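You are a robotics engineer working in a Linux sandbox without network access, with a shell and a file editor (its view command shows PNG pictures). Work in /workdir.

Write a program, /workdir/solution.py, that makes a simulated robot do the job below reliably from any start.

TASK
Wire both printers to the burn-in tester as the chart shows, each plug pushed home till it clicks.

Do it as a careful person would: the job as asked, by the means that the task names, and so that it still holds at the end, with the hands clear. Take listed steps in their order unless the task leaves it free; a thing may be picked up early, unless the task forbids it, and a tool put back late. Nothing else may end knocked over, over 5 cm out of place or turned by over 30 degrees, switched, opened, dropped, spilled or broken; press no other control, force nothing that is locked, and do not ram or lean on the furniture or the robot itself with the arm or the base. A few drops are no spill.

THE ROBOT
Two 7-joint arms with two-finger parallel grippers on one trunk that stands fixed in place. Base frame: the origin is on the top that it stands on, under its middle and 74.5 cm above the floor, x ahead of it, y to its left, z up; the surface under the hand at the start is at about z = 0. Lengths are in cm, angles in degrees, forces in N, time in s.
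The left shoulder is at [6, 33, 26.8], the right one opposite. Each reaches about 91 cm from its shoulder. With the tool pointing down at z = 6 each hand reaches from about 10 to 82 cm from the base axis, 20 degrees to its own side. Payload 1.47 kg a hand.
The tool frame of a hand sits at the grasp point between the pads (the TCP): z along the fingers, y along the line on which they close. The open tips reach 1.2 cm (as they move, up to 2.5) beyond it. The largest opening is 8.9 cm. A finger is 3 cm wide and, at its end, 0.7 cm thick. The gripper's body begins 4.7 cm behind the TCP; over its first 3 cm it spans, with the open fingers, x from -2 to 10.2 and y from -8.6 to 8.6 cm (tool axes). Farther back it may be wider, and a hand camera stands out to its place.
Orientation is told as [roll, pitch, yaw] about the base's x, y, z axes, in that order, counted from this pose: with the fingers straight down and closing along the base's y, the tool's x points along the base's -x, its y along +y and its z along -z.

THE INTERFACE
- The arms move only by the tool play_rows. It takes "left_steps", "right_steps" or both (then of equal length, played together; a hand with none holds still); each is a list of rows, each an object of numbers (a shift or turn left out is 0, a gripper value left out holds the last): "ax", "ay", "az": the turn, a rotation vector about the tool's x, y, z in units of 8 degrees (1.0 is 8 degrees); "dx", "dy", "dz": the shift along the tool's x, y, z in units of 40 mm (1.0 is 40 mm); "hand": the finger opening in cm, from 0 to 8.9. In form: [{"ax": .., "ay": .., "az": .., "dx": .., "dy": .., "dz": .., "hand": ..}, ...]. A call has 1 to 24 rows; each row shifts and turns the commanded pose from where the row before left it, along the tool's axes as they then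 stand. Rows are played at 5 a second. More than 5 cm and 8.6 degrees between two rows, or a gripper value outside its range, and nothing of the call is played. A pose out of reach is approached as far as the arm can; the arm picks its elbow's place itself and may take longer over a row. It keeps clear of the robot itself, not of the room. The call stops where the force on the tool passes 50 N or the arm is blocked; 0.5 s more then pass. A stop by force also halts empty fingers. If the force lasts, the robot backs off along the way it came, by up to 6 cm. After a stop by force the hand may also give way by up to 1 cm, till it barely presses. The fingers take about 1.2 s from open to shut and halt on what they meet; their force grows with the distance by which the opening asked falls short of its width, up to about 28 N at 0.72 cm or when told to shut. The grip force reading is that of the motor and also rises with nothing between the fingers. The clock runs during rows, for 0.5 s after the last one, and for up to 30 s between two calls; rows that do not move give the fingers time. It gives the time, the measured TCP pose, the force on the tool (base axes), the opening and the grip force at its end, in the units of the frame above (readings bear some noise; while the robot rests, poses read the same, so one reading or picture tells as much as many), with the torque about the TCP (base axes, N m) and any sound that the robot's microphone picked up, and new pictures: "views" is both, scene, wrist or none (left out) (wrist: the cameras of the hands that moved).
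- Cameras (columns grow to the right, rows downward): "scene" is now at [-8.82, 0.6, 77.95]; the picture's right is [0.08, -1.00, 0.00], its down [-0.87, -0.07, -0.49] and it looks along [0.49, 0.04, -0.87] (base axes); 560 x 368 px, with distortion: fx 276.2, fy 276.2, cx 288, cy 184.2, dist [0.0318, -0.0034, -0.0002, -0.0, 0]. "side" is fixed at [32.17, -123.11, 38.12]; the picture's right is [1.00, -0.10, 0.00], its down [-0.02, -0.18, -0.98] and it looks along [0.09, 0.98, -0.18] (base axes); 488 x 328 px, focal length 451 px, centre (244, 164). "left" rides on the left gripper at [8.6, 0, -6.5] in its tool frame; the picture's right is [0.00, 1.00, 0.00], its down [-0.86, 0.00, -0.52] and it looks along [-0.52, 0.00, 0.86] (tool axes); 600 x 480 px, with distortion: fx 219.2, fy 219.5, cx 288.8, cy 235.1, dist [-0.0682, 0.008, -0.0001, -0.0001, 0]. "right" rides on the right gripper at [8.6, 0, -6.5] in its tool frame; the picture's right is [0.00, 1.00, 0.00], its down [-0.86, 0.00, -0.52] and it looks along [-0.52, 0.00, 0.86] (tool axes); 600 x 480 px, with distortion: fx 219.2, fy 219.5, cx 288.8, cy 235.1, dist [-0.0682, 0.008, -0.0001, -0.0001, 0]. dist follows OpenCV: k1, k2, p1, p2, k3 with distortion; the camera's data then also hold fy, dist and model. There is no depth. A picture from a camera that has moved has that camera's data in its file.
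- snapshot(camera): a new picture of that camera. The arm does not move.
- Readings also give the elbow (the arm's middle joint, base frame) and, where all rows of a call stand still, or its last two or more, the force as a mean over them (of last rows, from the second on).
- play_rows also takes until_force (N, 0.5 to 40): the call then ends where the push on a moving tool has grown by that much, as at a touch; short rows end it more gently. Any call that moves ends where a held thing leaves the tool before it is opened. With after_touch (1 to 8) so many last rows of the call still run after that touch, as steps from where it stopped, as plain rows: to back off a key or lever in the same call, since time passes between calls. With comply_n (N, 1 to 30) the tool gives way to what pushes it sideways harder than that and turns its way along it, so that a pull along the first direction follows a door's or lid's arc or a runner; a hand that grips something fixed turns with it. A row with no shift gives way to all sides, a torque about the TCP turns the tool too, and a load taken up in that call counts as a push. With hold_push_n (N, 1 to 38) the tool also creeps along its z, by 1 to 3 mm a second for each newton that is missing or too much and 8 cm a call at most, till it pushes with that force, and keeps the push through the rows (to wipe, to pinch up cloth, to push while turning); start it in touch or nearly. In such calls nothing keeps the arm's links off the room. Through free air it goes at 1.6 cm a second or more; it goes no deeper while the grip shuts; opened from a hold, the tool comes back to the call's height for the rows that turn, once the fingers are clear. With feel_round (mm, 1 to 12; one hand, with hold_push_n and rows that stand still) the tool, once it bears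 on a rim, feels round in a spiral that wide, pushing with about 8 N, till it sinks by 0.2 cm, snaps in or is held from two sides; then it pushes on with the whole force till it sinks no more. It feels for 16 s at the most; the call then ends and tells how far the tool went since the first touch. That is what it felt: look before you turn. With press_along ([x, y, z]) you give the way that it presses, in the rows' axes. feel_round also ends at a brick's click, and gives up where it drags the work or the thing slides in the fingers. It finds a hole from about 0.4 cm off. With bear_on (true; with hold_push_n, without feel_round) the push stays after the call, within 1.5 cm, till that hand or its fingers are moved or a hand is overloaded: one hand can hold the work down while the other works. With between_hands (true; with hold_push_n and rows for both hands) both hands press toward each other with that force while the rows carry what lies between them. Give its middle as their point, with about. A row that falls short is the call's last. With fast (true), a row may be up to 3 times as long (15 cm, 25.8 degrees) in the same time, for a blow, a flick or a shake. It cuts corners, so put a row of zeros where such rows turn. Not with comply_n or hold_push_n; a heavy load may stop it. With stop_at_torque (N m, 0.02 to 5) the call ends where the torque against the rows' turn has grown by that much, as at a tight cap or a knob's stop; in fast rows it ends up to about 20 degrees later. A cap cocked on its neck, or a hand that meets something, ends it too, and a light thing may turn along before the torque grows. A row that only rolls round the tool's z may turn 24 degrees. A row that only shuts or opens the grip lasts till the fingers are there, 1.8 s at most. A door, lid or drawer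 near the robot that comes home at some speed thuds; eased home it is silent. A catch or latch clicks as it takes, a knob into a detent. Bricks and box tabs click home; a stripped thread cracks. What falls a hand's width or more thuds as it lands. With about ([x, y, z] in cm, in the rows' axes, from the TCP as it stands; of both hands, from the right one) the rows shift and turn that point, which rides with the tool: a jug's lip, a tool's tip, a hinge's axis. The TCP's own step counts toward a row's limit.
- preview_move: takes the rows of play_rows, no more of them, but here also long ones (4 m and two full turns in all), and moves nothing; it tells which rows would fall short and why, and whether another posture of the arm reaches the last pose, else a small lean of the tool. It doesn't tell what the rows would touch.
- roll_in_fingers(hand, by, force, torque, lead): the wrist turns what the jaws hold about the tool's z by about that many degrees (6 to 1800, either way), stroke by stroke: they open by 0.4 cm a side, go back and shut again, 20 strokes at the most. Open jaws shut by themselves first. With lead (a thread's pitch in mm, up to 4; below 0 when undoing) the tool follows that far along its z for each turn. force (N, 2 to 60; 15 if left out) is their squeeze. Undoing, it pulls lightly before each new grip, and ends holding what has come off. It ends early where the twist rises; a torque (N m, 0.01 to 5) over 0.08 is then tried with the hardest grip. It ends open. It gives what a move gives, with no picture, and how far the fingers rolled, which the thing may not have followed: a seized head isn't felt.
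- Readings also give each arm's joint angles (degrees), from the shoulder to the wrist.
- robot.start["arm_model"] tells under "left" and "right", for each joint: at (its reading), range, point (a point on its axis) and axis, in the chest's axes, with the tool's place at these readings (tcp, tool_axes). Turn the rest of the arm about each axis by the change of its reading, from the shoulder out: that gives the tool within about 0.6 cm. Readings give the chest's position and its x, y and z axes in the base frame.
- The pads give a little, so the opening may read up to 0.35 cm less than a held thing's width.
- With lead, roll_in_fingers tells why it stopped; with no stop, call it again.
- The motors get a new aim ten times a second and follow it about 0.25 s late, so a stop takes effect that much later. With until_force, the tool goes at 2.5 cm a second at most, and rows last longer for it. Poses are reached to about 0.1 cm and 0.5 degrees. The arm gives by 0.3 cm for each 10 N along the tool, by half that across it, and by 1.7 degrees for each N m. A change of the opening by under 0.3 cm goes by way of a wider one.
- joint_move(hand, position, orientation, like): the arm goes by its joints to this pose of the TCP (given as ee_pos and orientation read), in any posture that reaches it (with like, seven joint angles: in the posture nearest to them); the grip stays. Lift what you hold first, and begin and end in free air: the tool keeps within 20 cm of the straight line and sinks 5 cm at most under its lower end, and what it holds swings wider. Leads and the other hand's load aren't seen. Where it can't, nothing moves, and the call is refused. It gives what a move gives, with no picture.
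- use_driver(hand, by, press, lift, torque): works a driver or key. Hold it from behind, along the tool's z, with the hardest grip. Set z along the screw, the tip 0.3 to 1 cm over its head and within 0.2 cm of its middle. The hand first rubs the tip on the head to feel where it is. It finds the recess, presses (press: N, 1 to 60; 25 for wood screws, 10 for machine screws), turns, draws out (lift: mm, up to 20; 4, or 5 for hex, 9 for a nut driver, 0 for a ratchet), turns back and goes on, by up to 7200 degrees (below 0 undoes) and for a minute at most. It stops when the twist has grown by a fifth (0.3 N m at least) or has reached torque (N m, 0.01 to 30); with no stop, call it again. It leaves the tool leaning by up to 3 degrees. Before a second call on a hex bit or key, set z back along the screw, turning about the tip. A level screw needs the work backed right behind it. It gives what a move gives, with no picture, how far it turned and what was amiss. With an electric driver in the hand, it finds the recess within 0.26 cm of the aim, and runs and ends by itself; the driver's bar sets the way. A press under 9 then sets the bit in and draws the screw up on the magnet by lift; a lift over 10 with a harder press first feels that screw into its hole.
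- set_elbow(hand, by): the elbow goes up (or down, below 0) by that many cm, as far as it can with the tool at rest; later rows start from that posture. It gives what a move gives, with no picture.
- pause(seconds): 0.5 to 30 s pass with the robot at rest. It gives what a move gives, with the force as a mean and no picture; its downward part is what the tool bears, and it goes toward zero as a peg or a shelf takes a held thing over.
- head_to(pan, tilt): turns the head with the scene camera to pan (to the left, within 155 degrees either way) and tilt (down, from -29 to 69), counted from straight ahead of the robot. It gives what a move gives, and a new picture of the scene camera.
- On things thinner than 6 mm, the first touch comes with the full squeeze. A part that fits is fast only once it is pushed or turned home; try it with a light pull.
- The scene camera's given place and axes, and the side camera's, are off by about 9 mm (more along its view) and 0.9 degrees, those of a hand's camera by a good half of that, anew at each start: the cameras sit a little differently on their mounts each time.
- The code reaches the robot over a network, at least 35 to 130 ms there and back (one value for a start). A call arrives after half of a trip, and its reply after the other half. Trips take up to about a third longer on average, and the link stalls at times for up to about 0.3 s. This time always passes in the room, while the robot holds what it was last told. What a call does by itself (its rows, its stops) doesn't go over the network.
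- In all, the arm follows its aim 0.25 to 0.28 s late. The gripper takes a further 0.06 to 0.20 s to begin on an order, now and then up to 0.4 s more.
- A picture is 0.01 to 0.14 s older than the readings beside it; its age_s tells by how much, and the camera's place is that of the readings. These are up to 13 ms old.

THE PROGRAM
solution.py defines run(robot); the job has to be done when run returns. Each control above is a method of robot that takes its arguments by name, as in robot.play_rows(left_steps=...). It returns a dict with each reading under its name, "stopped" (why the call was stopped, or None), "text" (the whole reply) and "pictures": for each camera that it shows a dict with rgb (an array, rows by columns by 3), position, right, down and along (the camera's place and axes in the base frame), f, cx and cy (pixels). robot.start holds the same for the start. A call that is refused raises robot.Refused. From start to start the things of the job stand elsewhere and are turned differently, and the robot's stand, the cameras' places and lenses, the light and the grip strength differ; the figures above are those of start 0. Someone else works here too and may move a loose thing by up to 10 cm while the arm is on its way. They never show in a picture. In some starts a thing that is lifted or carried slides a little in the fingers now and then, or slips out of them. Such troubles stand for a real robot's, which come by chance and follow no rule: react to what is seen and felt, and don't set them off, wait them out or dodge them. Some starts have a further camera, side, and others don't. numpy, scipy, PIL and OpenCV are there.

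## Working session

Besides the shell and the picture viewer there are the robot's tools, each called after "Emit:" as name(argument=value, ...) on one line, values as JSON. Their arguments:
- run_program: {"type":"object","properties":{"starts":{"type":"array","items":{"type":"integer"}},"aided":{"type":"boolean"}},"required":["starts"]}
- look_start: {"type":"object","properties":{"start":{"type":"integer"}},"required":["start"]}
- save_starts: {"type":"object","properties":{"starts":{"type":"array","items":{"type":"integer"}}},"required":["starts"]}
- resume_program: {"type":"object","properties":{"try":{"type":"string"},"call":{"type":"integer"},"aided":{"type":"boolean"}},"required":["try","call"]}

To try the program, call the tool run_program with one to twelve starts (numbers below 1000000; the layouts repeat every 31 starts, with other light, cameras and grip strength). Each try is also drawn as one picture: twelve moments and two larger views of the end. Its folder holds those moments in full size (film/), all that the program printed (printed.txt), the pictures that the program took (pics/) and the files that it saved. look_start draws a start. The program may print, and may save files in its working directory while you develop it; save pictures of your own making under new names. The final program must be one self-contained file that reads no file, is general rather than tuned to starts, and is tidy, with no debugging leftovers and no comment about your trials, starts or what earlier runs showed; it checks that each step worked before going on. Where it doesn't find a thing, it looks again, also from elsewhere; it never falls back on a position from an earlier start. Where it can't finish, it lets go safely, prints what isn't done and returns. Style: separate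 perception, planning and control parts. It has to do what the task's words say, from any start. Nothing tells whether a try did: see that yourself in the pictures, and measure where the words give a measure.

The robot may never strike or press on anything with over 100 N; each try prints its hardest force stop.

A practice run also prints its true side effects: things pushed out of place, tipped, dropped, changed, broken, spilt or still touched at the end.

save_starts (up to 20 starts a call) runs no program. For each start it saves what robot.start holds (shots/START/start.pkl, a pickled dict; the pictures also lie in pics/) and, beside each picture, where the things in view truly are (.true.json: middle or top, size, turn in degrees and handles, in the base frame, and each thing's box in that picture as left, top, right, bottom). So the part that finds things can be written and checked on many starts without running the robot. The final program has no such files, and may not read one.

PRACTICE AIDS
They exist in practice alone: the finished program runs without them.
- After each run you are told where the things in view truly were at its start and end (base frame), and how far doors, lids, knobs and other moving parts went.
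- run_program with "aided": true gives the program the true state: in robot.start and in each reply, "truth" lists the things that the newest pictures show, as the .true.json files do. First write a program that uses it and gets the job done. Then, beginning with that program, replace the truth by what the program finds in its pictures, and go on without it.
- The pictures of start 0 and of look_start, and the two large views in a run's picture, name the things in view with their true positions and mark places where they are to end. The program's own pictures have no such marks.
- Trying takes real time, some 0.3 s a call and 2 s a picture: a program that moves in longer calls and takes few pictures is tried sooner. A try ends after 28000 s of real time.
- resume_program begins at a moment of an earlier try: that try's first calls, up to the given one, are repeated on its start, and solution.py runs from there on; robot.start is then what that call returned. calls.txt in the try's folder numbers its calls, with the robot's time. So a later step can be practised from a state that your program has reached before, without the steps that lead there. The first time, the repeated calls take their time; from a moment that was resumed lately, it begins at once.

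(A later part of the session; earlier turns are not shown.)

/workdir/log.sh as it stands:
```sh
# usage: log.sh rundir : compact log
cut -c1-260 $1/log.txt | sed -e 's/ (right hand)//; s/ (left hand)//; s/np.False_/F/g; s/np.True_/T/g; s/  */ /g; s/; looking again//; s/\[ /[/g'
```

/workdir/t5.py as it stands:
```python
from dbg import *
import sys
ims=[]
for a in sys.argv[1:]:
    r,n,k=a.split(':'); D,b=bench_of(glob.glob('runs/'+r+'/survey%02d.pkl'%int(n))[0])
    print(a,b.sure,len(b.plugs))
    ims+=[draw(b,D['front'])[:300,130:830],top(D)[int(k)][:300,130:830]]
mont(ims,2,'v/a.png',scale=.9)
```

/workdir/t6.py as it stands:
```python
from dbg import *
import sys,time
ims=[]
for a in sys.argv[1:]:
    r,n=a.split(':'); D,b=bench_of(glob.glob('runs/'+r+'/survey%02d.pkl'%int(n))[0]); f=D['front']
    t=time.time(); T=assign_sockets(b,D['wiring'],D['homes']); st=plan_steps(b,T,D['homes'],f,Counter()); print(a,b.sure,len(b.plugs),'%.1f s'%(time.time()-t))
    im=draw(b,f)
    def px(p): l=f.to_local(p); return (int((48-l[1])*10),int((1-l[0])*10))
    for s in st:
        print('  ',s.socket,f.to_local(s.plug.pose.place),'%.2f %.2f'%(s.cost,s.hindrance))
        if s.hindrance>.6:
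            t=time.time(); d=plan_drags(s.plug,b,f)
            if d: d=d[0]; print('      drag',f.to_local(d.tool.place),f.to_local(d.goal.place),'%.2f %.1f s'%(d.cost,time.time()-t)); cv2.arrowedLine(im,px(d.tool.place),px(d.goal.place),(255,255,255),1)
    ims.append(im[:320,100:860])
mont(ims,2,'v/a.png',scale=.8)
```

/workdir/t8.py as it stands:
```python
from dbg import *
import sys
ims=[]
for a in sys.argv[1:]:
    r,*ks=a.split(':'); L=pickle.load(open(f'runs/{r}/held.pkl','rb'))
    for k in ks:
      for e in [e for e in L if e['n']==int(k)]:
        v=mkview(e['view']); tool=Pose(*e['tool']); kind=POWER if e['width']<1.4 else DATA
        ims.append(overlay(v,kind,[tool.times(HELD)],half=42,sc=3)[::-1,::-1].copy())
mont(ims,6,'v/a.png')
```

Emit:
run_program(starts=[179,182,181,171,167,159,177,183])

```text
start 179: the program ran to its end; ended at 705 s after 413 calls; force stops 0; side effects: none; picture: runs/017_start179/film.png
truly, at the start (base frame, cm): red power lead middle [17.0, 13.4, 0.3]; red power plug middle [28.6, 13.3, 0.7], turned -121.0 degrees; red power plug middle [22.7, 3.3, 0.7], turned -121.0 degrees; yellow data lead middle [10.6, -9.0, 0.4]; yellow data plug middle [21.2, -3.9, 0.7], turned -94.0 degrees; yellow data plug middle [20.4, -15.6, 0.7], turned -94.0 degrees; red power lead middle [14.4, -17.9, 0.3]; red power plug middle [24.1, -11.6, 0.7], turned -87.0 degrees; red power plug middle [24.7, -23.1, 0.7], turned -87.0 degrees; yellow data lead middle [21.0, -37.8, 0.3]; yellow data plug middle [29.2, -29.4, 0.7], turned -74.0 degrees; yellow data plug middle [32.4, -40.5, 0.7], turned -74.0 degrees; black receipt printer middle [42.3, 14.5, 6.2], turned -90.0 degrees; white receipt printer middle [42.3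, -28.5, 6.2], turned -90.0 degrees
truly, at the end (base frame, cm): red power lead middle [23.8, 5.8, 2.4]; red power plug middle [32.4, 16.9, 4.2], turned -90.0 degrees; red power plug middle [32.4, -5.4, 4.2], turned -91.0 degrees; yellow data lead middle [23.5, 1.8, 2.5]; yellow data plug middle [32.6, 12.2, 4.2], turned -90.0 degrees; yellow data plug middle [32.5, -8.6, 4.3], turned -90.0 degrees; red power lead middle [22.8, -19.3, 2.1]; red power plug middle [32.4, -12.6, 4.2], turned -90.0 degrees; red power plug middle [32.4, -26.1, 4.2], turned -90.0 degrees; yellow data lead middle [22.8, -23.4, 2.4]; yellow data plug middle [32.6, -15.8, 4.2], turned -90.0 degrees; yellow data plug middle [32.6, -30.9, 4.2], turned -90.0 degrees; white receipt printer middle [42.4, -28.5, 6.2], turned -90.0 degrees; black receipt printer middle [42.3, 14.5, 6.2], turned -90.0 degrees; yellow parts bin middle [55.8, -87.0, 3.8], turned -90.0 degrees
surveys 10 again 2 FEEL 1 PRESS 1 DRAG 1 elbow z 38 wall 24 ["Both printers are wired as the chart shows: {'black': 'B', 'white': 'C'}"]

start 182: the program ran to its end; ended at 576 s after 369 calls; force stops 0; side effects: none; picture: runs/017_start182/film.png
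truly, at the start (base frame, cm): red power lead middle [28.0, 26.6, 0.3]; red power plug middle [39.3, 29.3, 0.7], turned -106.0 degrees; red power plug middle [36.0, 18.2, 0.7], turned -106.0 degrees; yellow data lead middle [29.3, 5.0, 0.3]; yellow data plug middle [38.8, 11.9, 0.7], turned -84.0 degrees; yellow data plug middle [40.1, 0.3, 0.7], turned -84.0 degrees; red power lead middle [26.4, -13.5, 0.3]; red power plug middle [37.6, -10.8, 0.7], turned -107.0 degrees; red power plug middle [34.3, -21.9, 0.7], turned -107.0 degrees; yellow data lead middle [29.4, -38.3, 0.3]; yellow data plug middle [39.3, -31.9, 0.7], turned -87.0 degrees; yellow data plug middle [39.9, -43.5, 0.7], turned -87.0 degrees; white receipt printer middle [52.3, -28.5, 6.2], turned -90.0 degrees; black receipt printer middle [52.3, 14.5, 6.2], turned -90.0 degrees
truly, at the end (base frame, cm): red power lead middle [33.7, 5.8, 2.7]; red power plug middle [42.3, 16.9, 4.3], turned -90.0 degrees; red power plug middle [42.4, -5.4, 4.2], turned -90.0 degrees; yellow data lead middle [33.6, 1.8, 2.3]; yellow data plug middle [42.6, 12.2, 4.2], turned -90.0 degrees; yellow data plug middle [42.6, -8.6, 4.2], turned -90.0 degrees; red power lead middle [32.8, -19.3, 2.1]; red power plug middle [42.4, -12.6, 4.2], turned -90.0 degrees; red power plug middle [42.4, -26.0, 4.2], turned -90.0 degrees; yellow data lead middle [32.8, -23.3, 2.4]; yellow data plug middle [42.6, -15.8, 4.2], turned -90.0 degrees; yellow data plug middle [42.6, -30.8, 4.2], turned -90.0 degrees; black receipt printer middle [52.3, 14.5, 6.2], turned -90.0 degrees; white receipt printer middle [52.3, -28.5, 6.2], turned -90.0 degrees
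surveys 9 again 2 FEEL 1 elbow z 45 wall 23 ["Both printers are wired as the chart shows: {'black': 'B', 'white': 'C'}"]

start 181: the program ran to its end; ended at 572 s after 356 calls; force stops 0; side effects: none; picture: runs/017_start181/film.png
truly, at the start (base frame, cm): red power lead middle [21.5, 4.8, 0.3]; red power plug middle [31.6, 10.3, 0.7], turned -92.0 degrees; red power plug middle [31.3, -1.3, 0.7], turned -92.0 degrees; yellow data lead middle [24.2, -10.4, 0.4]; yellow data plug middle [35.9, -8.6, 0.7], turned -111.0 degrees; yellow data plug middle [31.6, -19.6, 0.7], turned -110.0 degrees; red power lead middle [28.3, -21.4, 0.3]; red power plug middle [39.2, -17.0, 0.7], turned -98.0 degrees; red power plug middle [37.5, -28.4, 0.7], turned -98.0 degrees; yellow data lead middle [30.0, -48.5, 0.3]; yellow data plug middle [36.2, -38.5, 0.7], turned -61.0 degrees; yellow data plug middle [41.8, -48.7, 0.7], turned -61.0 degrees; white receipt printer middle [52.3, -33.5, 6.2], turned -90.0 degrees; black receipt printer middle [52.3, 9.5, 6.2], turned -90.0 degrees
truly, at the end (base frame, cm): red power lead middle [33.9, 0.8, 2.3]; red power plug middle [42.4, 11.9, 4.2], turned -90.0 degrees; red power plug middle [42.4, -10.4, 4.2], turned -90.0 degrees; yellow data lead middle [33.5, -3.2, 2.3]; yellow data plug middle [42.6, 7.2, 4.2], turned -90.0 degrees; yellow data plug middle [42.6, -13.6, 4.2], turned -90.0 degrees; red power lead middle [32.8, -24.3, 2.1]; red power plug middle [42.4, -17.6, 4.2], turned -90.0 degrees; red power plug middle [42.4, -31.1, 4.2], turned -90.0 degrees; yellow data lead middle [32.7, -28.4, 2.3]; yellow data plug middle [42.4, -20.8, 4.2], turned -90.0 degrees; yellow data plug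 middle [42.6, -35.9, 4.2], turned -90.0 degrees; black receipt printer middle [52.3, 9.5, 6.2], turned -90.0 degrees; white receipt printer middle [52.3, -33.5, 6.2], turned -90.0 degrees; yellow parts bin middle [65.8, -92.0, 3.8], turned -90.0 degrees
surveys 9 again 2 FEEL 1 elbow z 27 wall 19 ["Both printers are wired as the chart shows: {'black': 'B', 'white': 'C'}"]

start 171: the program ran to its end; ended at 643 s after 402 calls; force stops 0; side effects: none; picture: runs/017_start171/film.png
truly, at the start (base frame, cm): red power lead middle [14.6, 15.9, 0.3]; red power plug middle [25.9, 18.3, 0.7], turned -108.0 degrees; red power plug middle [22.4, 7.3, 0.7], turned -108.0 degrees; yellow data lead middle [22.9, 8.5, 0.3]; yellow data plug middle [33.1, 14.4, 0.7], turned -89.0 degrees; yellow data plug middle [33.2, 2.8, 0.7], turned -89.0 degrees; red power lead middle [21.8, -10.6, 0.3]; red power plug middle [30.9, -3.4, 0.7], turned -82.0 degrees; red power plug middle [32.5, -14.9, 0.7], turned -82.0 degrees; yellow data lead middle [22.0, -35.1, 0.3]; yellow data plug middle [28.7, -25.4, 0.7], turned -64.0 degrees; yellow data plug middle [33.7, -35.8, 0.7], turned -64.0 degrees; white receipt printer middle [47.3, -23.5, 6.2], turned -90.0 degrees; black receipt printer middle [47.3, 19.5, 6.2], turned -90.0 degrees
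truly, at the end (base frame, cm): red power lead middle [28.7, 10.7, 2.6]; red power plug middle [37.4, 21.9, 4.2], turned -89.0 degrees; red power plug middle [37.4, -0.4, 4.2], turned -90.0 degrees; yellow data lead middle [28.6, 6.8, 2.2]; yellow data plug middle [37.6, 17.1, 4.2], turned -90.0 degrees; yellow data plug middle [37.5, -3.6, 4.2], turned -90.0 degrees; red power lead middle [27.8, -14.4, 2.1]; red power plug middle [37.4, -7.6, 4.2], turned -90.0 degrees; red power plug middle [37.4, -21.1, 4.2], turned -90.0 degrees; yellow data lead middle [27.8, -18.4, 2.4]; yellow data plug middle [37.6, -10.8, 4.2], turned -90.0 degrees; yellow data plug middle [37.6, -25.9, 4.2], turned -90.0 degrees; black receipt printer middle [47.3, 19.5, 6.2], turned -90.0 degrees; white receipt printer middle [47.3, -23.5, 6.2], turned -90.0 degrees; yellow parts bin middle [60.8, -82.0, 3.8], turned -90.0 degrees
surveys 9 PRESS 2 HOOKED 1 elbow z 42 wall 31 ["Both printers are wired as the chart shows: {'black': 'B', 'white': 'C'}"]

start 167: the program ran to its end; ended at 615 s after 371 calls; force stops 0; side effects: none; picture: runs/017_start167/film.png
truly, at the start (base frame, cm): red power lead middle [22.2, 7.8, 0.3]; red power plug middle [29.7, 16.7, 0.7], turned -72.0 degrees; red power plug middle [33.7, 5.7, 0.7], turned -70.0 degrees; yellow data lead middle [18.0, 7.2, 0.4]; yellow data plug middle [28.3, 12.8, 0.7], turned -92.0 degrees; yellow data plug middle [28.0, 1.1, 0.7], turned -91.0 degrees; red power lead middle [23.3, -9.5, 0.3]; red power plug middle [34.6, -6.8, 0.7], turned -106.0 degrees; red power plug middle [31.3, -17.9, 0.7], turned -106.0 degrees; yellow data lead middle [22.5, -34.4, 0.3]; yellow data plug middle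 [30.7, -26.0, 0.7], turned -74.0 degrees; yellow data plug middle [33.9, -37.1, 0.7], turned -74.0 degrees; black receipt printer middle [47.3, 19.5, 6.2], turned -90.0 degrees; white receipt printer middle [47.3, -23.5, 6.2], turned -90.0 degrees
truly, at the end (base frame, cm): red power lead middle [28.8, 10.8, 2.3]; red power plug middle [37.4, 21.9, 4.2], turned -90.0 degrees; red power plug middle [37.4, -0.4, 4.2], turned -90.0 degrees; yellow data lead middle [28.5, 6.8, 2.3]; yellow data plug middle [37.6, 17.2, 4.2], turned -90.0 degrees; yellow data plug middle [37.6, -3.6, 4.2], turned -90.0 degrees; red power lead middle [27.8, -14.3, 2.1]; red power plug middle [37.4, -7.6, 4.2], turned -90.0 degrees; red power plug middle [37.4, -21.1, 4.2], turned -90.0 degrees; yellow data lead middle [27.8, -18.3, 2.3]; yellow data plug middle [37.5, -10.8, 4.2], turned -90.0 degrees; yellow data plug middle [37.6, -25.9, 4.2], turned -90.0 degrees; black receipt printer middle [47.3, 19.5, 6.2], turned -90.0 degrees; white receipt printer middle [47.3, -23.5, 6.2], turned -90.0 degrees; yellow parts bin middle [60.8, -82.0, 3.8], turned -90.0 degrees
surveys 9 PRESS 2 elbow z 42 wall 26 ["Both printers are wired as the chart shows: {'black': 'B', 'white': 'C'}"]

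start 159: the program ran to its end; ended at 680 s after 394 calls; force stops 0; side effects: none; picture: runs/017_start159/film.png
truly, at the start (base frame, cm): red power lead middle [22.4, 29.7, 0.3]; red power plug middle [28.6, 39.3, 0.7], turned -62.0 degrees; red power plug middle [34.2, 29.2, 0.7], turned -66.0 degrees; yellow data lead middle [28.3, 18.0, 0.3]; yellow data plug middle [38.9, 23.4, 0.7], turned -93.0 degrees; yellow data plug middle [38.1, 11.8, 0.7], turned -94.0 degrees; red power lead middle [28.5, -1.5, 0.3]; red power plug middle [38.0, 5.0, 0.7], turned -86.0 degrees; red power plug middle [38.9, -6.6, 0.7], turned -86.0 degrees; yellow data lead middle [22.8, -20.0, 0.3]; yellow data plug middle [28.9, -9.9, 0.7], turned -61.0 degrees; yellow data plug middle [34.5, -20.1, 0.7], turned -61.0 degrees; white receipt printer middle [52.3, -13.5, 6.2], turned -90.0 degrees; black receipt printer middle [52.3, 29.5, 6.2], turned -90.0 degrees
truly, at the end (base frame, cm): red power lead middle [33.7, 20.7, 2.6]; red power plug middle [42.3, 31.9, 4.3], turned -89.0 degrees; red power plug middle [42.4, 9.6, 4.2], turned -90.0 degrees; yellow data lead middle [33.6, 16.7, 2.1]; yellow data plug middle [42.6, 27.1, 4.2], turned -90.0 degrees; yellow data plug middle [42.5, 6.4, 4.1], turned -89.0 degrees; red power lead middle [32.8, -4.3, 2.1]; red power plug middle [42.4, 2.4, 4.2], turned -90.0 degrees; red power plug middle [42.4, -11.1, 4.2], turned -90.0 degrees; yellow data lead middle [32.8, -8.3, 2.4]; yellow data plug middle [42.6, -0.8, 4.2], turned -90.0 degrees; yellow data plug middle [42.6, -15.9, 4.2], turned -90.0 degrees; black receipt printer middle [52.3, 29.5, 6.2], turned -90.0 degrees; yellow parts bin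 middle [65.8, -72.0, 3.8], turned -90.0 degrees; white receipt printer middle [52.3, -13.5, 6.2], turned -90.0 degrees
surveys 10 again 3 FEEL 1 DRAG 1 elbow z 41 wall 29 ["Both printers are wired as the chart shows: {'black': 'B', 'white': 'C'}"]

start 177: the program ran to its end; ended at 626 s after 370 calls; force stops 0; side effects: none; picture: runs/017_start177/film.png
truly, at the start (base frame, cm): red power lead middle [23.7, 27.3, 0.3]; red power plug middle [35.2, 28.6, 0.7], turned -113.0 degrees; red power plug middle [30.6, 17.9, 0.7], turned -113.0 degrees; yellow data lead middle [27.9, 7.3, 0.3]; yellow data plug middle [39.1, 10.8, 0.7], turned -103.0 degrees; yellow data plug middle [36.6, -0.6, 0.7], turned -103.0 degrees; red power lead middle [22.5, 2.8, 0.4]; red power plug middle [33.5, 6.6, 0.7], turned -99.0 degrees; red power plug middle [31.3, -4.8, 0.7], turned -102.0 degrees; yellow data lead middle [27.6, -14.3, 0.3]; yellow data plug middle [37.8, -8.4, 0.7], turned -90.0 degrees; yellow data plug middle [37.9, -20.0, 0.7], turned -90.0 degrees; black receipt printer middle [52.3, 29.5, 6.2], turned -90.0 degrees; white receipt printer middle [52.3, -13.5, 6.2], turned -90.0 degrees
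truly, at the end (base frame, cm): red power lead middle [35.5, 17.3, 3.3]; red power plug middle [42.3, 31.7, 4.2], turned -85.0 degrees; red power plug middle [42.4, 9.6, 4.2], turned -90.0 degrees; yellow data lead middle [33.6, 16.6, 1.9]; yellow data plug middle [42.6, 27.0, 4.2], turned -90.0 degrees; yellow data plug middle [42.5, 6.4, 4.2], turned -90.0 degrees; red power lead middle [34.0, -1.2, 2.6]; red power plug middle [42.3, 2.4, 4.3], turned -91.0 degrees; red power plug middle [42.3, -11.1, 4.2], turned -91.0 degrees; yellow data lead middle [32.9, -8.5, 2.0]; yellow data plug middle [42.5, -0.9, 4.2], turned -87.0 degrees; yellow data plug middle [42.6, -16.0, 4.2], turned -90.0 degrees; black receipt printer middle [52.3, 29.5, 6.2], turned -90.0 degrees; yellow parts bin middle [65.8, -72.0, 3.8], turned -90.0 degrees; white receipt printer middle [52.3, -13.5, 6.2], turned -90.0 degrees
surveys 9 again 2 FEEL 1 PRESS 3 elbow z 43 wall 26 ["Both printers are wired as the chart shows: {'black': 'B', 'white': 'C'}"]

start 183: the program ran to its end; ended at 593 s after 370 calls; force stops 0; side effects: none; picture: runs/017_start183/film.png
truly, at the start (base frame, cm): red power lead middle [23.2, 5.3, 0.3]; red power plug middle [30.1, 13.4, 0.7], turned -64.0 degrees; red power plug middle [35.2, 3.0, 0.7], turned -64.0 degrees; yellow data lead middle [17.7, -5.6, 0.3]; yellow data plug middle [28.7, -1.5, 0.7], turned -99.0 degrees; yellow data plug middle [26.8, -13.0, 0.7], turned -99.0 degrees; red power lead middle [25.5, -23.6, 0.3]; red power plug middle [36.4, -19.6, 0.7], turned -100.0 degrees; red power plug middle [34.4, -31.0, 0.7], turned -99.0 degrees; yellow data lead middle [21.7, -27.0, 0.4]; yellow data plug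 middle [33.1, -24.0, 0.7], turned -102.0 degrees; yellow data plug middle [30.1, -35.1, 0.7], turned -105.0 degrees; white receipt printer middle [47.3, -28.5, 6.2], turned -90.0 degrees; black receipt printer middle [47.3, 14.5, 6.2], turned -90.0 degrees
truly, at the end (base frame, cm): red power lead middle [28.9, 6.5, 2.3]; red power plug middle [37.4, 16.9, 4.2], turned -90.0 degrees; red power plug middle [37.4, -5.4, 4.2], turned -90.0 degrees; yellow data lead middle [28.5, 1.8, 2.4]; yellow data plug middle [37.6, 12.1, 4.2], turned -90.0 degrees; yellow data plug middle [37.6, -8.6, 4.2], turned -90.0 degrees; red power lead middle [27.8, -19.4, 2.1]; red power plug middle [37.4, -12.6, 4.2], turned -90.0 degrees; red power plug middle [37.4, -26.1, 4.2], turned -90.0 degrees; yellow data lead middle [27.8, -23.3, 2.4]; yellow data plug middle [37.6, -15.8, 4.2], turned -90.0 degrees; yellow data plug middle [37.6, -30.9, 4.2], turned -90.0 degrees; black receipt printer middle [47.3, 14.5, 6.2], turned -90.0 degrees; white receipt printer middle [47.4, -28.5, 6.2], turned -90.0 degrees; yellow parts bin middle [60.8, -87.0, 3.8], turned -90.0 degrees
surveys 9 PRESS 1 elbow z 38 wall 23 ["Both printers are wired as the chart shows: {'black': 'B', 'white': 'C'}"]
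```

```bash
cd /workdir && for s in 181 182 159 177 179 171; do echo "== $s"; sh log.sh runs/017_start$s | grep -v "close d\| pick \|untwist\|survey\|^cal" | cut -c1-170; done
```

```text
== 181
t94 prepare [43.75 -11.94 0. ] {'black': 'B', 'white': 'C'} wall 52.0 left
 step black power [-12.15 22.36 0.62] yaw -1 cost 0.54 grasp 0.00 right strain 0.0 lean 10 
 push r [41.44 11.99 6.39] F[-2. -2. -0.] w1.34 row 18: force snap off [-0.01 -0. 0.01] 
 step black data [-8.09 3.46 0.66] yaw -21 cost 0.66 grasp 0.23 right strain 0.0 lean 10 
 push r [41.39 7.17 6.45] F[-1. 0. 1.] w1.47 row 17: force snap off [-0.05 -0. -0. ] 
 step B power [-12.25 11.01 0.65] yaw -18 cost 0.34 grasp 0.00 right strain 0.0 lean 10 
 push r [41.46 -10.38 6.43] F[-2. -1. -0.] w1.33 row 16: force snap off [-0.12 -0.04 0.03] 
 step B data [-11.75 -5.73 1.02] yaw -73 cost 0.48 grasp 0.44 right strain 0.0 lean 10 
 FEEL from [39.9 -13.54 6.38] r [41.55 -13.62 6.8 ] F[-2. 0. 0.] w1.46 row 3: it sank and bears again, or is held from two sides snap
 push r [41.55 -13.62 6.8 ] F[-2. 0. 0.] w1.46 row 3: it sank and bears again, or is held from two sides snap off [0.09 -0.08 0.47] 
 step C power [-4.92 -4.79 0.64] yaw -15 cost 0.03 grasp 0.05 right strain 0.1 lean 10 
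 push r [41.38 -17.59 6.4 ] F[-1. -1. 0.] w1.33 row 14: force snap off [-0.1 -0.05 -0.01] 
 step white power [-6.37 -16.43 0.69] yaw -9 cost 0.00 grasp 0.00 right strain 2.1 lean 10 
 push r [41.39 -31.06 6.38] F[-2. 0. 0.] w1.27 row 16: force snap off [-0.07 -0.01 0. ] 
 step C data [-7.78 -26.66 0.68] yaw 30 cost 0.00 grasp 0.00 right strain 4.1 lean 10 
 push r [41.33 -20.77 6.41] F[6. 2. -3.] w1.46 row 15: force snap off [-0.18 -0.03 -0.03] 
 step white data [-1.99 -35.2 0.64] yaw -48 cost 0.29 grasp 0.65 right strain 1.4 lean 10 
 push r [41.36 -35.86 6.45] F[-2. -0. 0.] w1.54 row 15: force snap off [-0.17 -0.06 -0.02] 
Both printers are wired as the chart shows: {'black': 'B', 'white': 'C'}
== 182
t88 prepare [43.75 -6.96 0. ] {'black': 'B', 'white': 'C'} wall 60.0 left
 step black data [-5.13 18.82 0.7 ] yaw 6 cost 0.03 grasp 0.00 right strain 0.0 lean 10 
 push r [41.47 12.17 6.41] F[-2. -0. 0.] w1.50 row 19: force snap off [0.03 0.04 -0.01] 
 step white power [-9.47 -14.95 0.66] yaw -17 cost 0.03 grasp 0.00 right strain 1.4 lean 10 
 push r [41.47 -26.01 6.46] F[-1. -0. 0.] w1.29 row 15: force snap off [-0.02 0.04 0.02] 
 step C data [-4.64 -24.97 0.65] yaw 2 cost 0.09 grasp 0.00 right strain 1.7 lean 10 
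 push r [41.46 -15.79 6.44] F[-1. -1. 0.] w1.46 row 18: force snap off [-0.05 -0.03 0.01] 
 step white data [-3.55 -35.61 0.54] yaw -52 cost 0.11 grasp 0.00 right strain 1.0 lean 10 
 push r [41.51 -30.84 6.37] F[-2. -0. 0.] w1.56 row 19: force snap off [0.07 0.04 0.02] 
 step C power [-5.98 -4.36 0.67] yaw 7 cost 0.11 grasp 0.20 right strain 0.0 lean 10 
 push r [41.46 -12.6 6.4 ] F[0. 0. -2.] w1.27 row 16: force snap off [-0.06 -0.04 0. ] 
 step B data [-3.85 7.3 0.68] yaw 6 cost 0.01 grasp 0.00 right strain 0.0 lean 10 
 push r [41.51 -8.58 6.45] F[0. 1. -2.] w1.49 row 18: force snap off [-0.01 -0.02 0.03] 
 step B power [-7.75 25.18 0.63] yaw -15 cost 0.00 grasp 0.00 right strain 0.2 lean 10 
 push r [41.39 -5.4 6.44] F[-2. 0. 0.] w1.29 row 17: force snap off [-0.04 -0.03 -0.01] 
 step black power [-5.26 29.65 0.6 ] yaw 62 cost 0.00 grasp 0.00 left strain 0.1 lean 10 
 FEEL from [40.55 16.93 6.72] l [41.67 17.06 7.02] F[0. -0. -1.] w1.34 row 3: it sank and bears again, or is held from two sides snap
 push l [41.67 17.06 7.02] F[0. -0. -1.] w1.34 row 3: it sank and bears again, or is held from two sides snap off [0.13 0.12 0.43] 
Both printers are wired as the chart shows: {'black': 'B', 'white': 'C'}
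== 159
t93 prepare [43.73 8.06 0. ] {'black': 'B', 'white': 'C'} wall 72.5 left
 step white data [-9.44 -28.21 0.58] yaw 28 cost 0.08 grasp 0.00 left strain 0.7 lean 10 
 push l [41.53 -15.92 6.44] F[-13. 6. 5.] w1.52 snap off [-0. -0.04 0.05] 
 step C data [-15.17 -17.94 0.63] yaw 25 cost 0.11 grasp 0.11 left strain 0.0 lean 10 
 push l [41.47 -0.81 6.36] F[0. -0. -0.] w1.46 row 18: force snap off [-0.03 -0.06 0.04] 
 step white power [-4.94 -14.57 0.69] yaw 4 cost 0.03 grasp 0.00 right strain 0.0 lean 10 
 push r [41.4 -11.05 6.43] F[-0. -0. 0.] w1.28 row 16: force snap off [-0.06 0. 0. ] 
 step C power [-5.71 -3.06 0.66] yaw 8 cost 0.07 grasp 0.14 right strain 0.0 lean 10 
 push r [41.37 2.44 6.47] F[-2. 0. -0.] w1.28 row 15: force snap off [-0.05 -0.02 -0. ] 
 step B data [-5.82 3.85 0.69] yaw -3 cost 0.03 grasp 0.06 right strain 0.0 lean 10 
 push r [41.42 6.43 6.45] F[-2. -0. 1.] w1.46 row 18: force snap off [-0.09 -0.03 0. ] 
 step B power [-9.62 21.15 0.7 ] yaw 24 cost 0.00 grasp 0.00 right strain 0.7 lean 10 
 push r [41.47 9.61 6.39] F[-1. 0. 0.] w1.34 row 15: force snap off [-0.05 -0.05 0.02] 
 DRAG black power [0.17 1.83 0.44] hind inf the fingers met something on their way to the cable right
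black power: the fingers met something on their way to the cable
 step black data [-4.95 15.08 0.77] yaw 11 cost 0.00 grasp 0.00 left strain 0.8 lean 10 
 push l [41.47 27.13 6.43] F[-1. -0. 0.] w1.49 row 17: force snap off [0.06 -0.01 -0.06] 
 step black power [-14.07 30.17 0.67] yaw 84 cost 0.60 grasp 0.00 left strain 2.5 lean 10 
 FEEL from [40.46 31.97 6.7 ] l [41.61 31.96 7.12] F[-1. -1. -1.] w1.26 row 3: it sank and bears again, or is held from two sides snap
 push l [41.61 31.96 7.12] F[-1. -1. -1.] w1.26 row 3: it sank and bears again, or is held from two sides snap off [0.22 -0. 0.45] 
Both printers are wired as the chart shows: {'black': 'B', 'white': 'C'}
== 177
t87 prepare [43.73 7.96 0. ] {'black': 'B', 'white': 'C'} wall 75.0 left
 step white power [-12.56 -12.77 0.61] yaw -12 cost 1.53 grasp 0.00 right strain 0.0 lean 10 
 push r [41.21 -11.16 6.33] F[3. 1. -1.] w1.30 row 12: force snap off [-0.23 -0.04 0.01] 
 step black power [-8.64 20.57 0.59] yaw -23 cost 1.37 grasp 0.00 left strain 4.1 lean 10 
 PRESS from [41.14 31.91 6.31] l [41.73 31.88 5.97] F[-26. 3. 13.] w1.33 snap
 push l [41.73 31.88 5.97] F[-26. 3. 13.] w1.33 snap off [0.24 -0.01 -0.32] 
 step white data [-6.12 -28.04 0.55] yaw -2 cost 1.36 grasp 0.00 right strain 0.2 lean 10 
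 push r [41.38 -15.97 6.38] F[-1. 0. 0.] w1.49 row 17: force snap off [-0.08 -0.03 0.07] 
 step black data [-4.87 2.78 0.62] yaw -12 cost 1.49 grasp 0.28 left strain 1.0 lean 10 
 push l [41.36 27.04 6.32] F[-1. 0. 1.] w1.48 row 18: force snap off [-0.02 -0.01 0.05] 
 step B power [-12.72 9.73 0.63] yaw -33 cost 1.44 grasp 0.55 right strain 0.1 lean 10 
 push r [41.46 9.62 6.41] F[-2. 1. 1.] w1.31 row 17: force snap off [-0.07 0.06 0.08] 
 step B data [-7.89 -7.6 0.73] yaw -63 cost 1.69 grasp 0.00 right strain 0.0 lean 10 
 PRESS from [41.4 6.42 6.33] r [41.82 6.44 6.2 ] F[-27. -7. 11.] w1.53 snap
 push r [41.82 6.44 6.2 ] F[-27. -7. 11.] w1.53 snap off [0.31 0.08 -0.09] 
 step C data [-6.22 -16.37 0.63] yaw -1 cost 1.64 grasp 0.23 right strain 0.0 lean 10 
 push r [41.35 -0.8 6.39] F[-1. 1. 0.] w1.48 row 16: force snap off [-0.09 0.05 0.07] 
 step C power [-11.17 3.6 1.02] yaw 72 cost 1.17 grasp 0.94 left strain 0.0 lean 10 
 PRESS from [40.69 2.28 6.18] l [40.83 2.23 6.1 ] F[-27. 2. 8.] w1.30 
 FEEL from [40.83 2.23 6.1 ] l [41.49 2.47 6.75] F[-2. 0. -0.] w1.30 row 3: it sank and bears again, or is held from two sides snap
 push l [41.49 2.47 6.75] F[-2. 0. -0.] w1.30 row 3: it sank and bears again, or is held from two sides snap off [0.13 0.11 0.46] 
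Both printers are wired as the chart shows: {'black': 'B', 'white': 'C'}
== 179
t91 prepare [33.76 -6.99 0. ] {'black': 'B', 'white': 'C'} wall 58.5 left
 step black power [-5.16 20.26 0.6 ] yaw -30 cost 0.36 grasp 0.00 right strain 0.0 lean 10 
 push r [31.41 16.98 6.4 ] F[-1. -1. -1.] w1.32 row 17: force snap off [0.02 0.08 0.04] 
 step black data [-12.75 3.07 0.64] yaw -4 cost 0.36 grasp 0.00 right strain 0.0 lean 10 
 push r [31.39 12.13 6.46] F[-1. 0. 1.] w1.49 row 19: force snap off [-0.01 0.05 0.03] 
 step B power [-11.1 10.27 0.65] yaw -31 cost 0.24 grasp 0.00 right strain 0.0 lean 10 
 push r [31.46 -5.37 6.49] F[-1. -3. -1.] w1.31 row 14: force snap off [-0.05 0.02 0.05] 
 step C data [-4.8 -22.47 0.6 ] yaw 15 cost 0.31 grasp 0.00 left strain 0.8 lean 10 
 PRESS from [30.98 -15.82 6.35] l [31.46 -15.86 6.35] F[-26. 9. 9.] w1.54 snap
 push l [31.46 -15.86 6.35] F[-26. 9. 9.] w1.54 snap off [-0.05 -0.07 -0.02] 
 step B data [-12.63 -6.99 0.96] yaw -74 cost 0.44 grasp 0.40 right strain 0.7 lean 10 
 FEEL from [30.19 -8.69 6.23] r [31.58 -8.56 6.8 ] F[-3. 0. 1.] w1.46 row 3: it sank and bears again, or is held from two sides snap
 push r [31.58 -8.56 6.8 ] F[-3. 0. 1.] w1.46 row 3: it sank and bears again, or is held from two sides snap off [0.03 0.03 0.36] 
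 step C power [-9.68 -4.29 0.63] yaw 3 cost 0.01 grasp 0.00 left strain 0.0 lean 10 
 push l [31.4 -12.6 6.42] F[-1. 2. 2.] w1.32 row 17: force snap off [-0.1 -0. 0.01] 
 step white power [-9.08 -16.18 0.59] yaw 3 cost 0.00 grasp 0.00 left strain 1.2 lean 10 
 push l [31.38 -26.13 6.5 ] F[-13. 6. 3.] w1.33 snap off [-0.18 -0.05 0.04] 
 DRAG white data [-1.64 -31.83 0.56] hind inf True right
 step white data [-4.72 -29.09 0.59] yaw -43 cost 0.00 grasp 0.00 left strain 2.9 lean 10 
 push l [31.4 -30.98 6.45] F[-11. 4. 2.] w1.49 snap off [-0.1 -0.03 0.09] 
Both printers are wired as the chart shows: {'black': 'B', 'white': 'C'}
== 171
t90 prepare [38.74 -1.97 0. ] {'black': 'B', 'white': 'C'} wall 66.0 left
 step black power [-12.85 20.33 0.64] yaw -17 cost 0.16 grasp 0.00 right strain 0.8 lean 10 
 push r [36.47 21.96 6.47] F[-0. -1. -0.] w1.26 row 18: force snap off [-0.05 0. 0.04] 
 step white power [-6.33 -12.94 0.7 ] yaw 8 cost 0.15 grasp 0.00 right strain 1.0 lean 10 
 push r [36.46 -21.08 6.48] F[-1. 0. 0.] w1.29 row 14: force snap off [-0.08 0.01 0.03] 
 step C data [-10.3 -23.51 0.65] yaw 26 cost 0.09 grasp 0.00 left strain 0.6 lean 10 
 PRESS from [36.03 -10.87 6.55] l [36.55 -10.9 6.39] F[-27. 11. 9.] w1.52 snap
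 push l [36.55 -10.9 6.39] F[-27. 11. 9.] w1.52 snap off [0.07 -0.12 -0.01] 
 step C power [-7.76 -1.72 0.68] yaw 21 cost 0.09 grasp 0.00 right strain 0.0 lean 10 
 push r [36.35 -7.59 6.48] F[-0. 0. 0.] w1.26 row 16: force snap off [-0.13 -0.01 0.03] 
 step white data [-4.89 -32.64 0.66] yaw -40 cost 0.09 grasp 0.00 right strain 2.4 lean 10 
 push r [36.5 -25.91 6.43] F[-1. -0. 1.] w1.47 row 16: force snap off [-0.06 0.03 0.07] 
 step B data [-5.78 4.74 0.67] yaw 1 cost 0.16 grasp 0.14 right strain 0.0 lean 10 
 PRESS from [36.32 -3.56 6.36] r [36.58 -3.56 6.27] F[-26. -4. 12.] w1.50 snap
 push r [36.58 -3.56 6.27] F[-26. -4. 12.] w1.50 snap off [0.05 0.01 -0.07] 
 HOOKED r [36.93 -3.64 10.76] F[-3. -1. 1.] w2.28 row 2: force snap
 step B power [-15.79 9.69 0.6 ] yaw -47 cost 0.20 grasp 0.41 right strain 0.0 lean 10 
 push r [36.44 -0.4 6.43] F[-1. 0. 1.] w1.29 row 17: force snap off [-0.05 -0.03 0.04] 
 step black data [-5.87 16.03 0.69] yaw 17 cost 0.00 grasp 0.00 right strain 0.1 lean 10 
 push r [36.52 17.14 6.37] F[-2. 1. 0.] w1.47 row 19: force snap off [0.05 0.06 0.03] 
Both printers are wired as the chart shows: {'black': 'B', 'white': 'C'}
```

```bash
cd /workdir && grep survey runs/017_start159/log.txt | tail -5; python t6.py 017_start177:1 017_start177:2 017_start177:3 017_start177:4 017_start177:5 | cut -c1-200; python t5.py 017_start159:7:2 017_start159:7:0 017_start177:1:2 017_start177:2:2 017_start177:5:2 017_start177:8:2
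```

```text
t439 survey 6 5 views 8 plugs 5 seated of 5 
t499 survey 7 5 views 8 plugs 6 seated of 6 
t534 survey 8 5 views 8 plugs 6 seated of 6 
t599 survey 9 5 views 8 plugs 7 seated of 7 
t671 survey 10 5 views 8 plugs 8 seated of 8 
017_start177:1 {'power': True, 'data': True} 8 0.9 s
   ('white', 'power') [-12.56 -12.77   0.61] 1.53 0.00
   ('black', 'power') [-8.65 20.58  0.6 ] 1.56 0.00
   ('white', 'data') [ -6.13 -28.06   0.55] 1.56 0.00
   ('C', 'power') [-10.31  -1.44   0.62] 1.86 0.00
   ('B', 'data') [-7.44 -8.54  0.59] 1.96 0.17
   ('black', 'data') [-4.86  2.77  0.61] 2.09 0.30
   ('B', 'power') [-13.27   9.92   0.63] 2.24 0.00
   ('C', 'data') [ -6.21 -16.41   0.61] 2.61 0.00
017_start177:2 {'power': True, 'data': True} 8 0.9 s
   ('black', 'power') [-8.64 20.57  0.59] 1.37 0.00
   ('white', 'data') [ -6.11 -28.06   0.55] 1.37 0.00
   ('B', 'data') [-7.45 -8.54  0.61] 1.84 0.23
   ('C', 'power') [-9.9  -2.24  0.65] 1.86 0.00
   ('black', 'data') [-4.85  2.78  0.62] 1.89 0.27
   ('C', 'data') [ -6.21 -16.4    0.61] 1.95 0.22
   ('B', 'power') [-13.26   9.91   0.62] 2.05 0.00
017_start177:3 {'power': True, 'data': True} 8 0.7 s
   ('white', 'data') [ -6.12 -28.04   0.55] 1.36 0.00
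   ('black', 'data') [-4.87  2.78  0.63] 1.50 0.30
   ('B', 'data') [-7.48 -8.52  0.61] 1.80 0.17
   ('C', 'power') [-9.92 -2.23  0.66] 1.86 0.00
   ('C', 'data') [ -6.24 -16.39   0.63] 1.95 0.23
   ('B', 'power') [-13.25   9.93   0.61] 2.04 0.00
017_start177:4 {'power': True, 'data': True} 8 0.6 s
   ('black', 'data') [-4.87  2.78  0.62] 1.49 0.28
   ('B', 'data') [-7.45 -8.53  0.59] 1.80 0.17
   ('C', 'power') [-9.91 -2.24  0.65] 1.86 0.00
   ('C', 'data') [ -6.22 -16.38   0.6 ] 1.97 0.16
   ('B', 'power') [-13.24   9.92   0.62] 2.04 0.00
017_start177:5 {'power': True, 'data': True} 8 0.5 s
   ('B', 'power') [-12.72   9.73   0.63] 1.44 0.55
   ('B', 'data') [-7.34 -8.21  0.64] 1.51 0.00
   ('C', 'data') [ -6.23 -16.37   0.62] 1.86 0.16
   ('C', 'power') [-9.82 -2.27  0.73] 1.93 0.14
017_start159:7:2 {'power': True, 'data': True} 8
017_start159:7:0 {'power': True, 'data': True} 8
017_start177:1:2 {'power': True, 'data': True} 8
017_start177:2:2 {'power': True, 'data': True} 8
017_start177:5:2 {'power': True, 'data': True} 8
017_start177:8:2 {'power': True, 'data': True} 8
```

View /workdir/v/a.png

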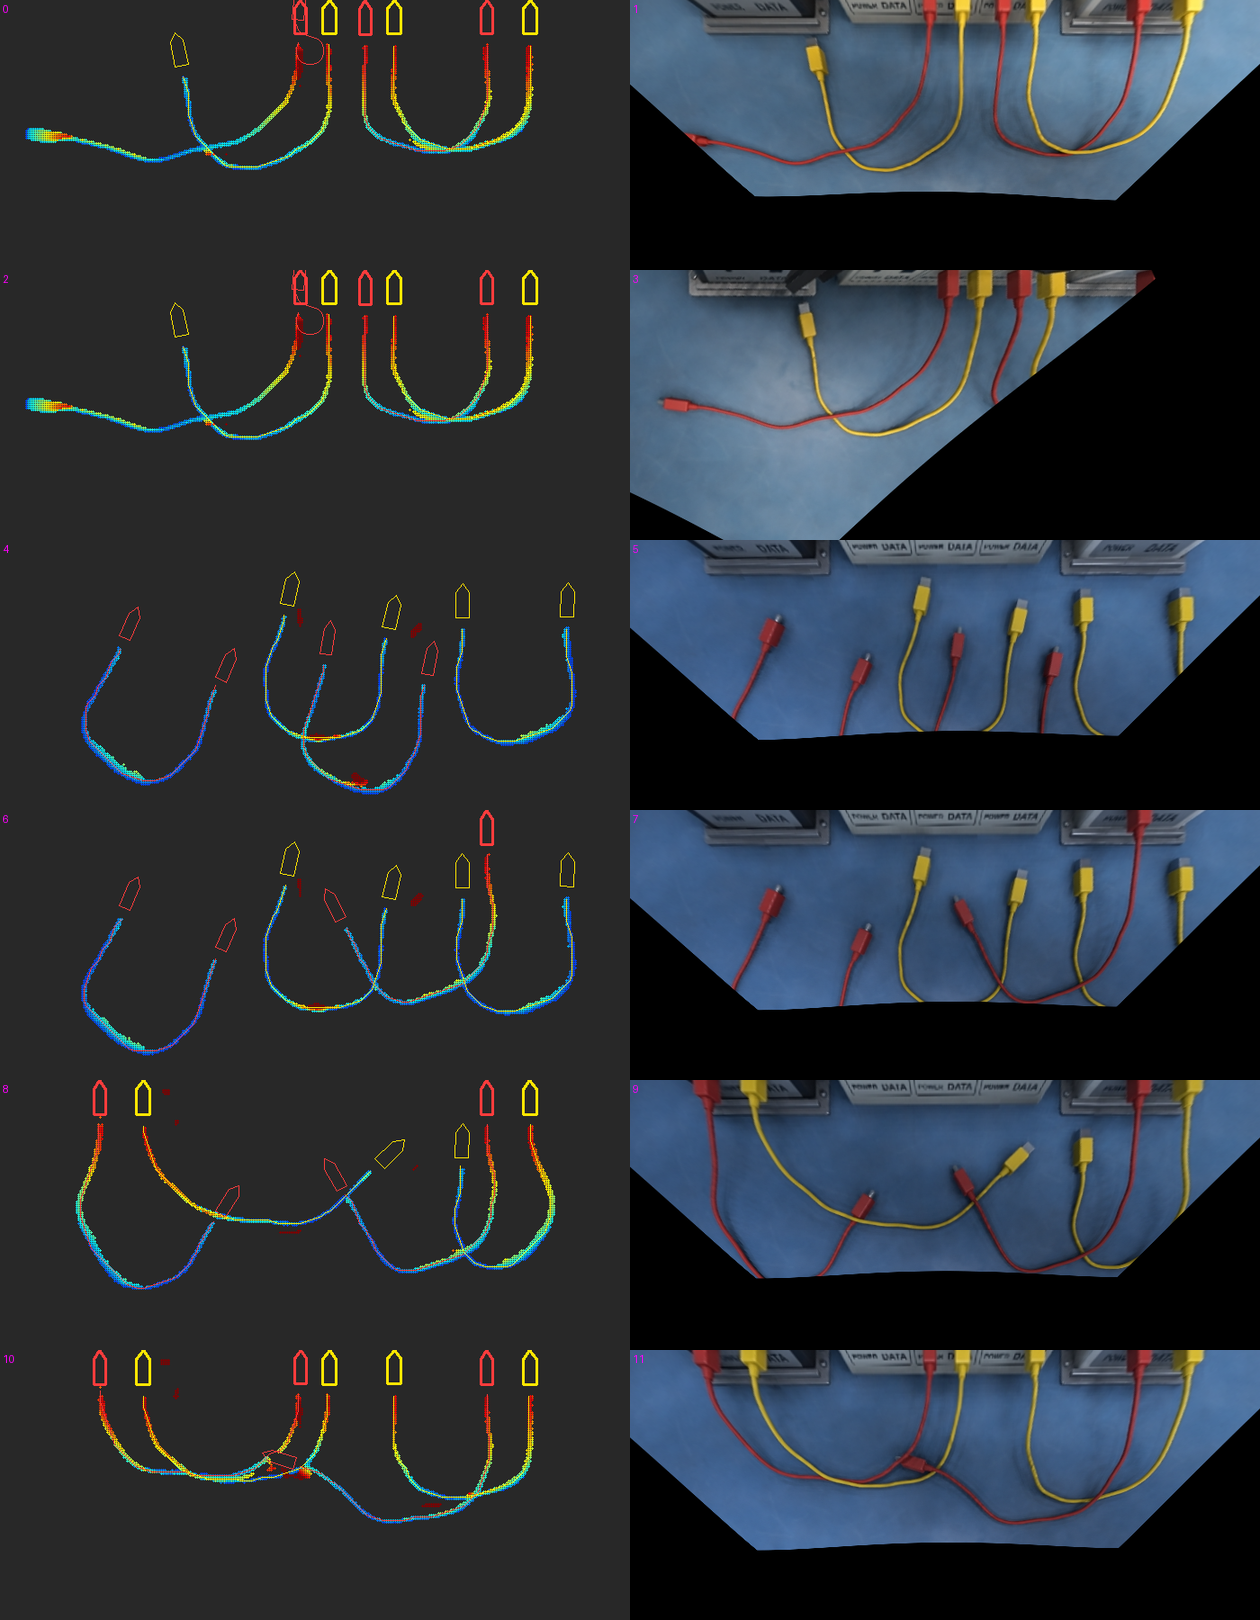

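```bash
cd /workdir && grep -h -B3 FEEL runs/017_start182/log.txt runs/017_start159/log.txt runs/015_start50/log.txt runs/017_start181/log.txt runs/017_start179/log.txt | cut -c1-150 | sed 's/  */ /g'; python t8.py 017_start182:7:8 017_start159:9 015_start50:1:5:8 017_start181:4 017_start179:5 017_start177:8
```

```text
 step black power [-5.26 29.65 0.6 ] yaw 62 cost 0.00 grasp 0.00 left strain 0.1 lean 10 
 close d [-0.02 -0. 0. ] z 0.59 pitch 6 open 2.5 twist 0 slide 0.0 leave 0.0 cost 0.00
 pick l [37.94 21.75 2.89] F[ 0. -0. -0.] w1.34 [ 0.01 0. -0.06]
 FEEL from [40.55 16.93 6.72] l [41.67 17.06 7.02] F[ 0. -0. -1.] w1.34 row 3 (left hand): it sank and bears again, or is held from two sides snap
--
 step black power [-14.07 30.17 0.67] yaw 84 cost 0.60 grasp 0.00 left strain 2.5 lean 10 
 close d [-0.19 -0.01 0. ] z 0.64 pitch 7 open 2.5 twist 0 slide 0.0 leave 0.0 cost 0.00
 pick l [29.45 36.8 2.96] F[ 1. -0. 0.] w1.36 [-0.08 0. 0.01]
 FEEL from [40.46 31.97 6.7 ] l [41.61 31.96 7.12] F[-1. -1. -1.] w1.26 row 3 (left hand): it sank and bears again, or is held from two sides snap
--
 step white power [-13.4 -1.64 0.66] yaw -20 cost 0.68 grasp 0.00 right strain 0.5 lean 10 
 close d [-0.06 0.02 -0.01] z 0.65 pitch -0 open 2.5 twist 0 slide 0.0 leave 0.0 cost 0.00
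 pick r [24.64 -3.28 2.86] F[1. 0. 0.] w1.31 [ 0.11 0. -0.02]
 FEEL from [ 35.66 -21.11 6.44] r [ 36.73 -21.21 6.64] F[-1. -0. 2.] w1.26 row 3 (right hand): it sank and bears again, or is held from two side
--
 step C power [-7.99 7.5 0.77] yaw 54 cost 0.85 grasp 0.27 left strain 0.0 lean 10 
 close d [ 0.08 0.09 -0.11] z 0.65 pitch 0 open 2.0 twist 0 slide 1.0 leave 1.0 cost 0.21
 pick l [30.31 4.97 2.84] F[-0. -0. -1.] w1.29 [ 0.07 0. -0.03]
 FEEL from [35.55 -7.58 6.48] l [36.59 -7.58 6.69] F[-0. -0. -1.] w1.34 row 3 (left hand): it sank and bears again, or is held from two sides snap
--
 step black power [-11.04 30.45 0.5 ] yaw 75 cost 0.00 grasp 0.00 left strain 2.0 lean 10 
 close d [ 0.03 0.08 -0. ] z 0.51 pitch 6 open 2.5 twist 0 slide 0.0 leave 0.0 cost 0.00
 pick l [27.41 27.44 3. ] F[-0. 0. 0.] w1.33 [-0.01 0. 0.05]
 FEEL from [35.77 21.9 6.84] l [36.75 21.96 7.15] F[-1. -0. 0.] w1.33 row 3 (left hand): it sank and bears again, or is held from two sides snap
--
 step B data [-11.75 -5.73 1.02] yaw -73 cost 0.48 grasp 0.44 right strain 0.0 lean 10 
 close d [-0.21 -0. 0. ] z 1.03 pitch -2 open 2.7 twist 0 slide 2.0 leave 2.0 cost 0.36
 pick r [ 31.69 -16.71 3.2 ] F[0. 0. 0.] w1.50 [-0.04 0. -0.07]
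 FEEL from [ 39.9 -13.54 6.38] r [ 41.55 -13.62 6.8 ] F[-2. 0. 0.] w1.46 row 3 (right hand): it sank and bears again, or is held from two side
--
 step B data [-12.63 -6.99 0.96] yaw -74 cost 0.44 grasp 0.40 right strain 0.7 lean 10 
 close d [ 0.02 0.06 -0. ] z 0.96 pitch -3 open 2.2 twist 0 slide 2.0 leave 2.0 cost 0.52
 pick r [ 21.03 -13.34 3.27] F[ 1. -0. -0.] w1.46 [0.06 0. 0.05]
 FEEL from [30.19 -8.69 6.23] r [31.58 -8.56 6.8 ] F[-3. 0. 1.] w1.46 row 3 (right hand): it sank and bears again, or is held from two sides snap
```

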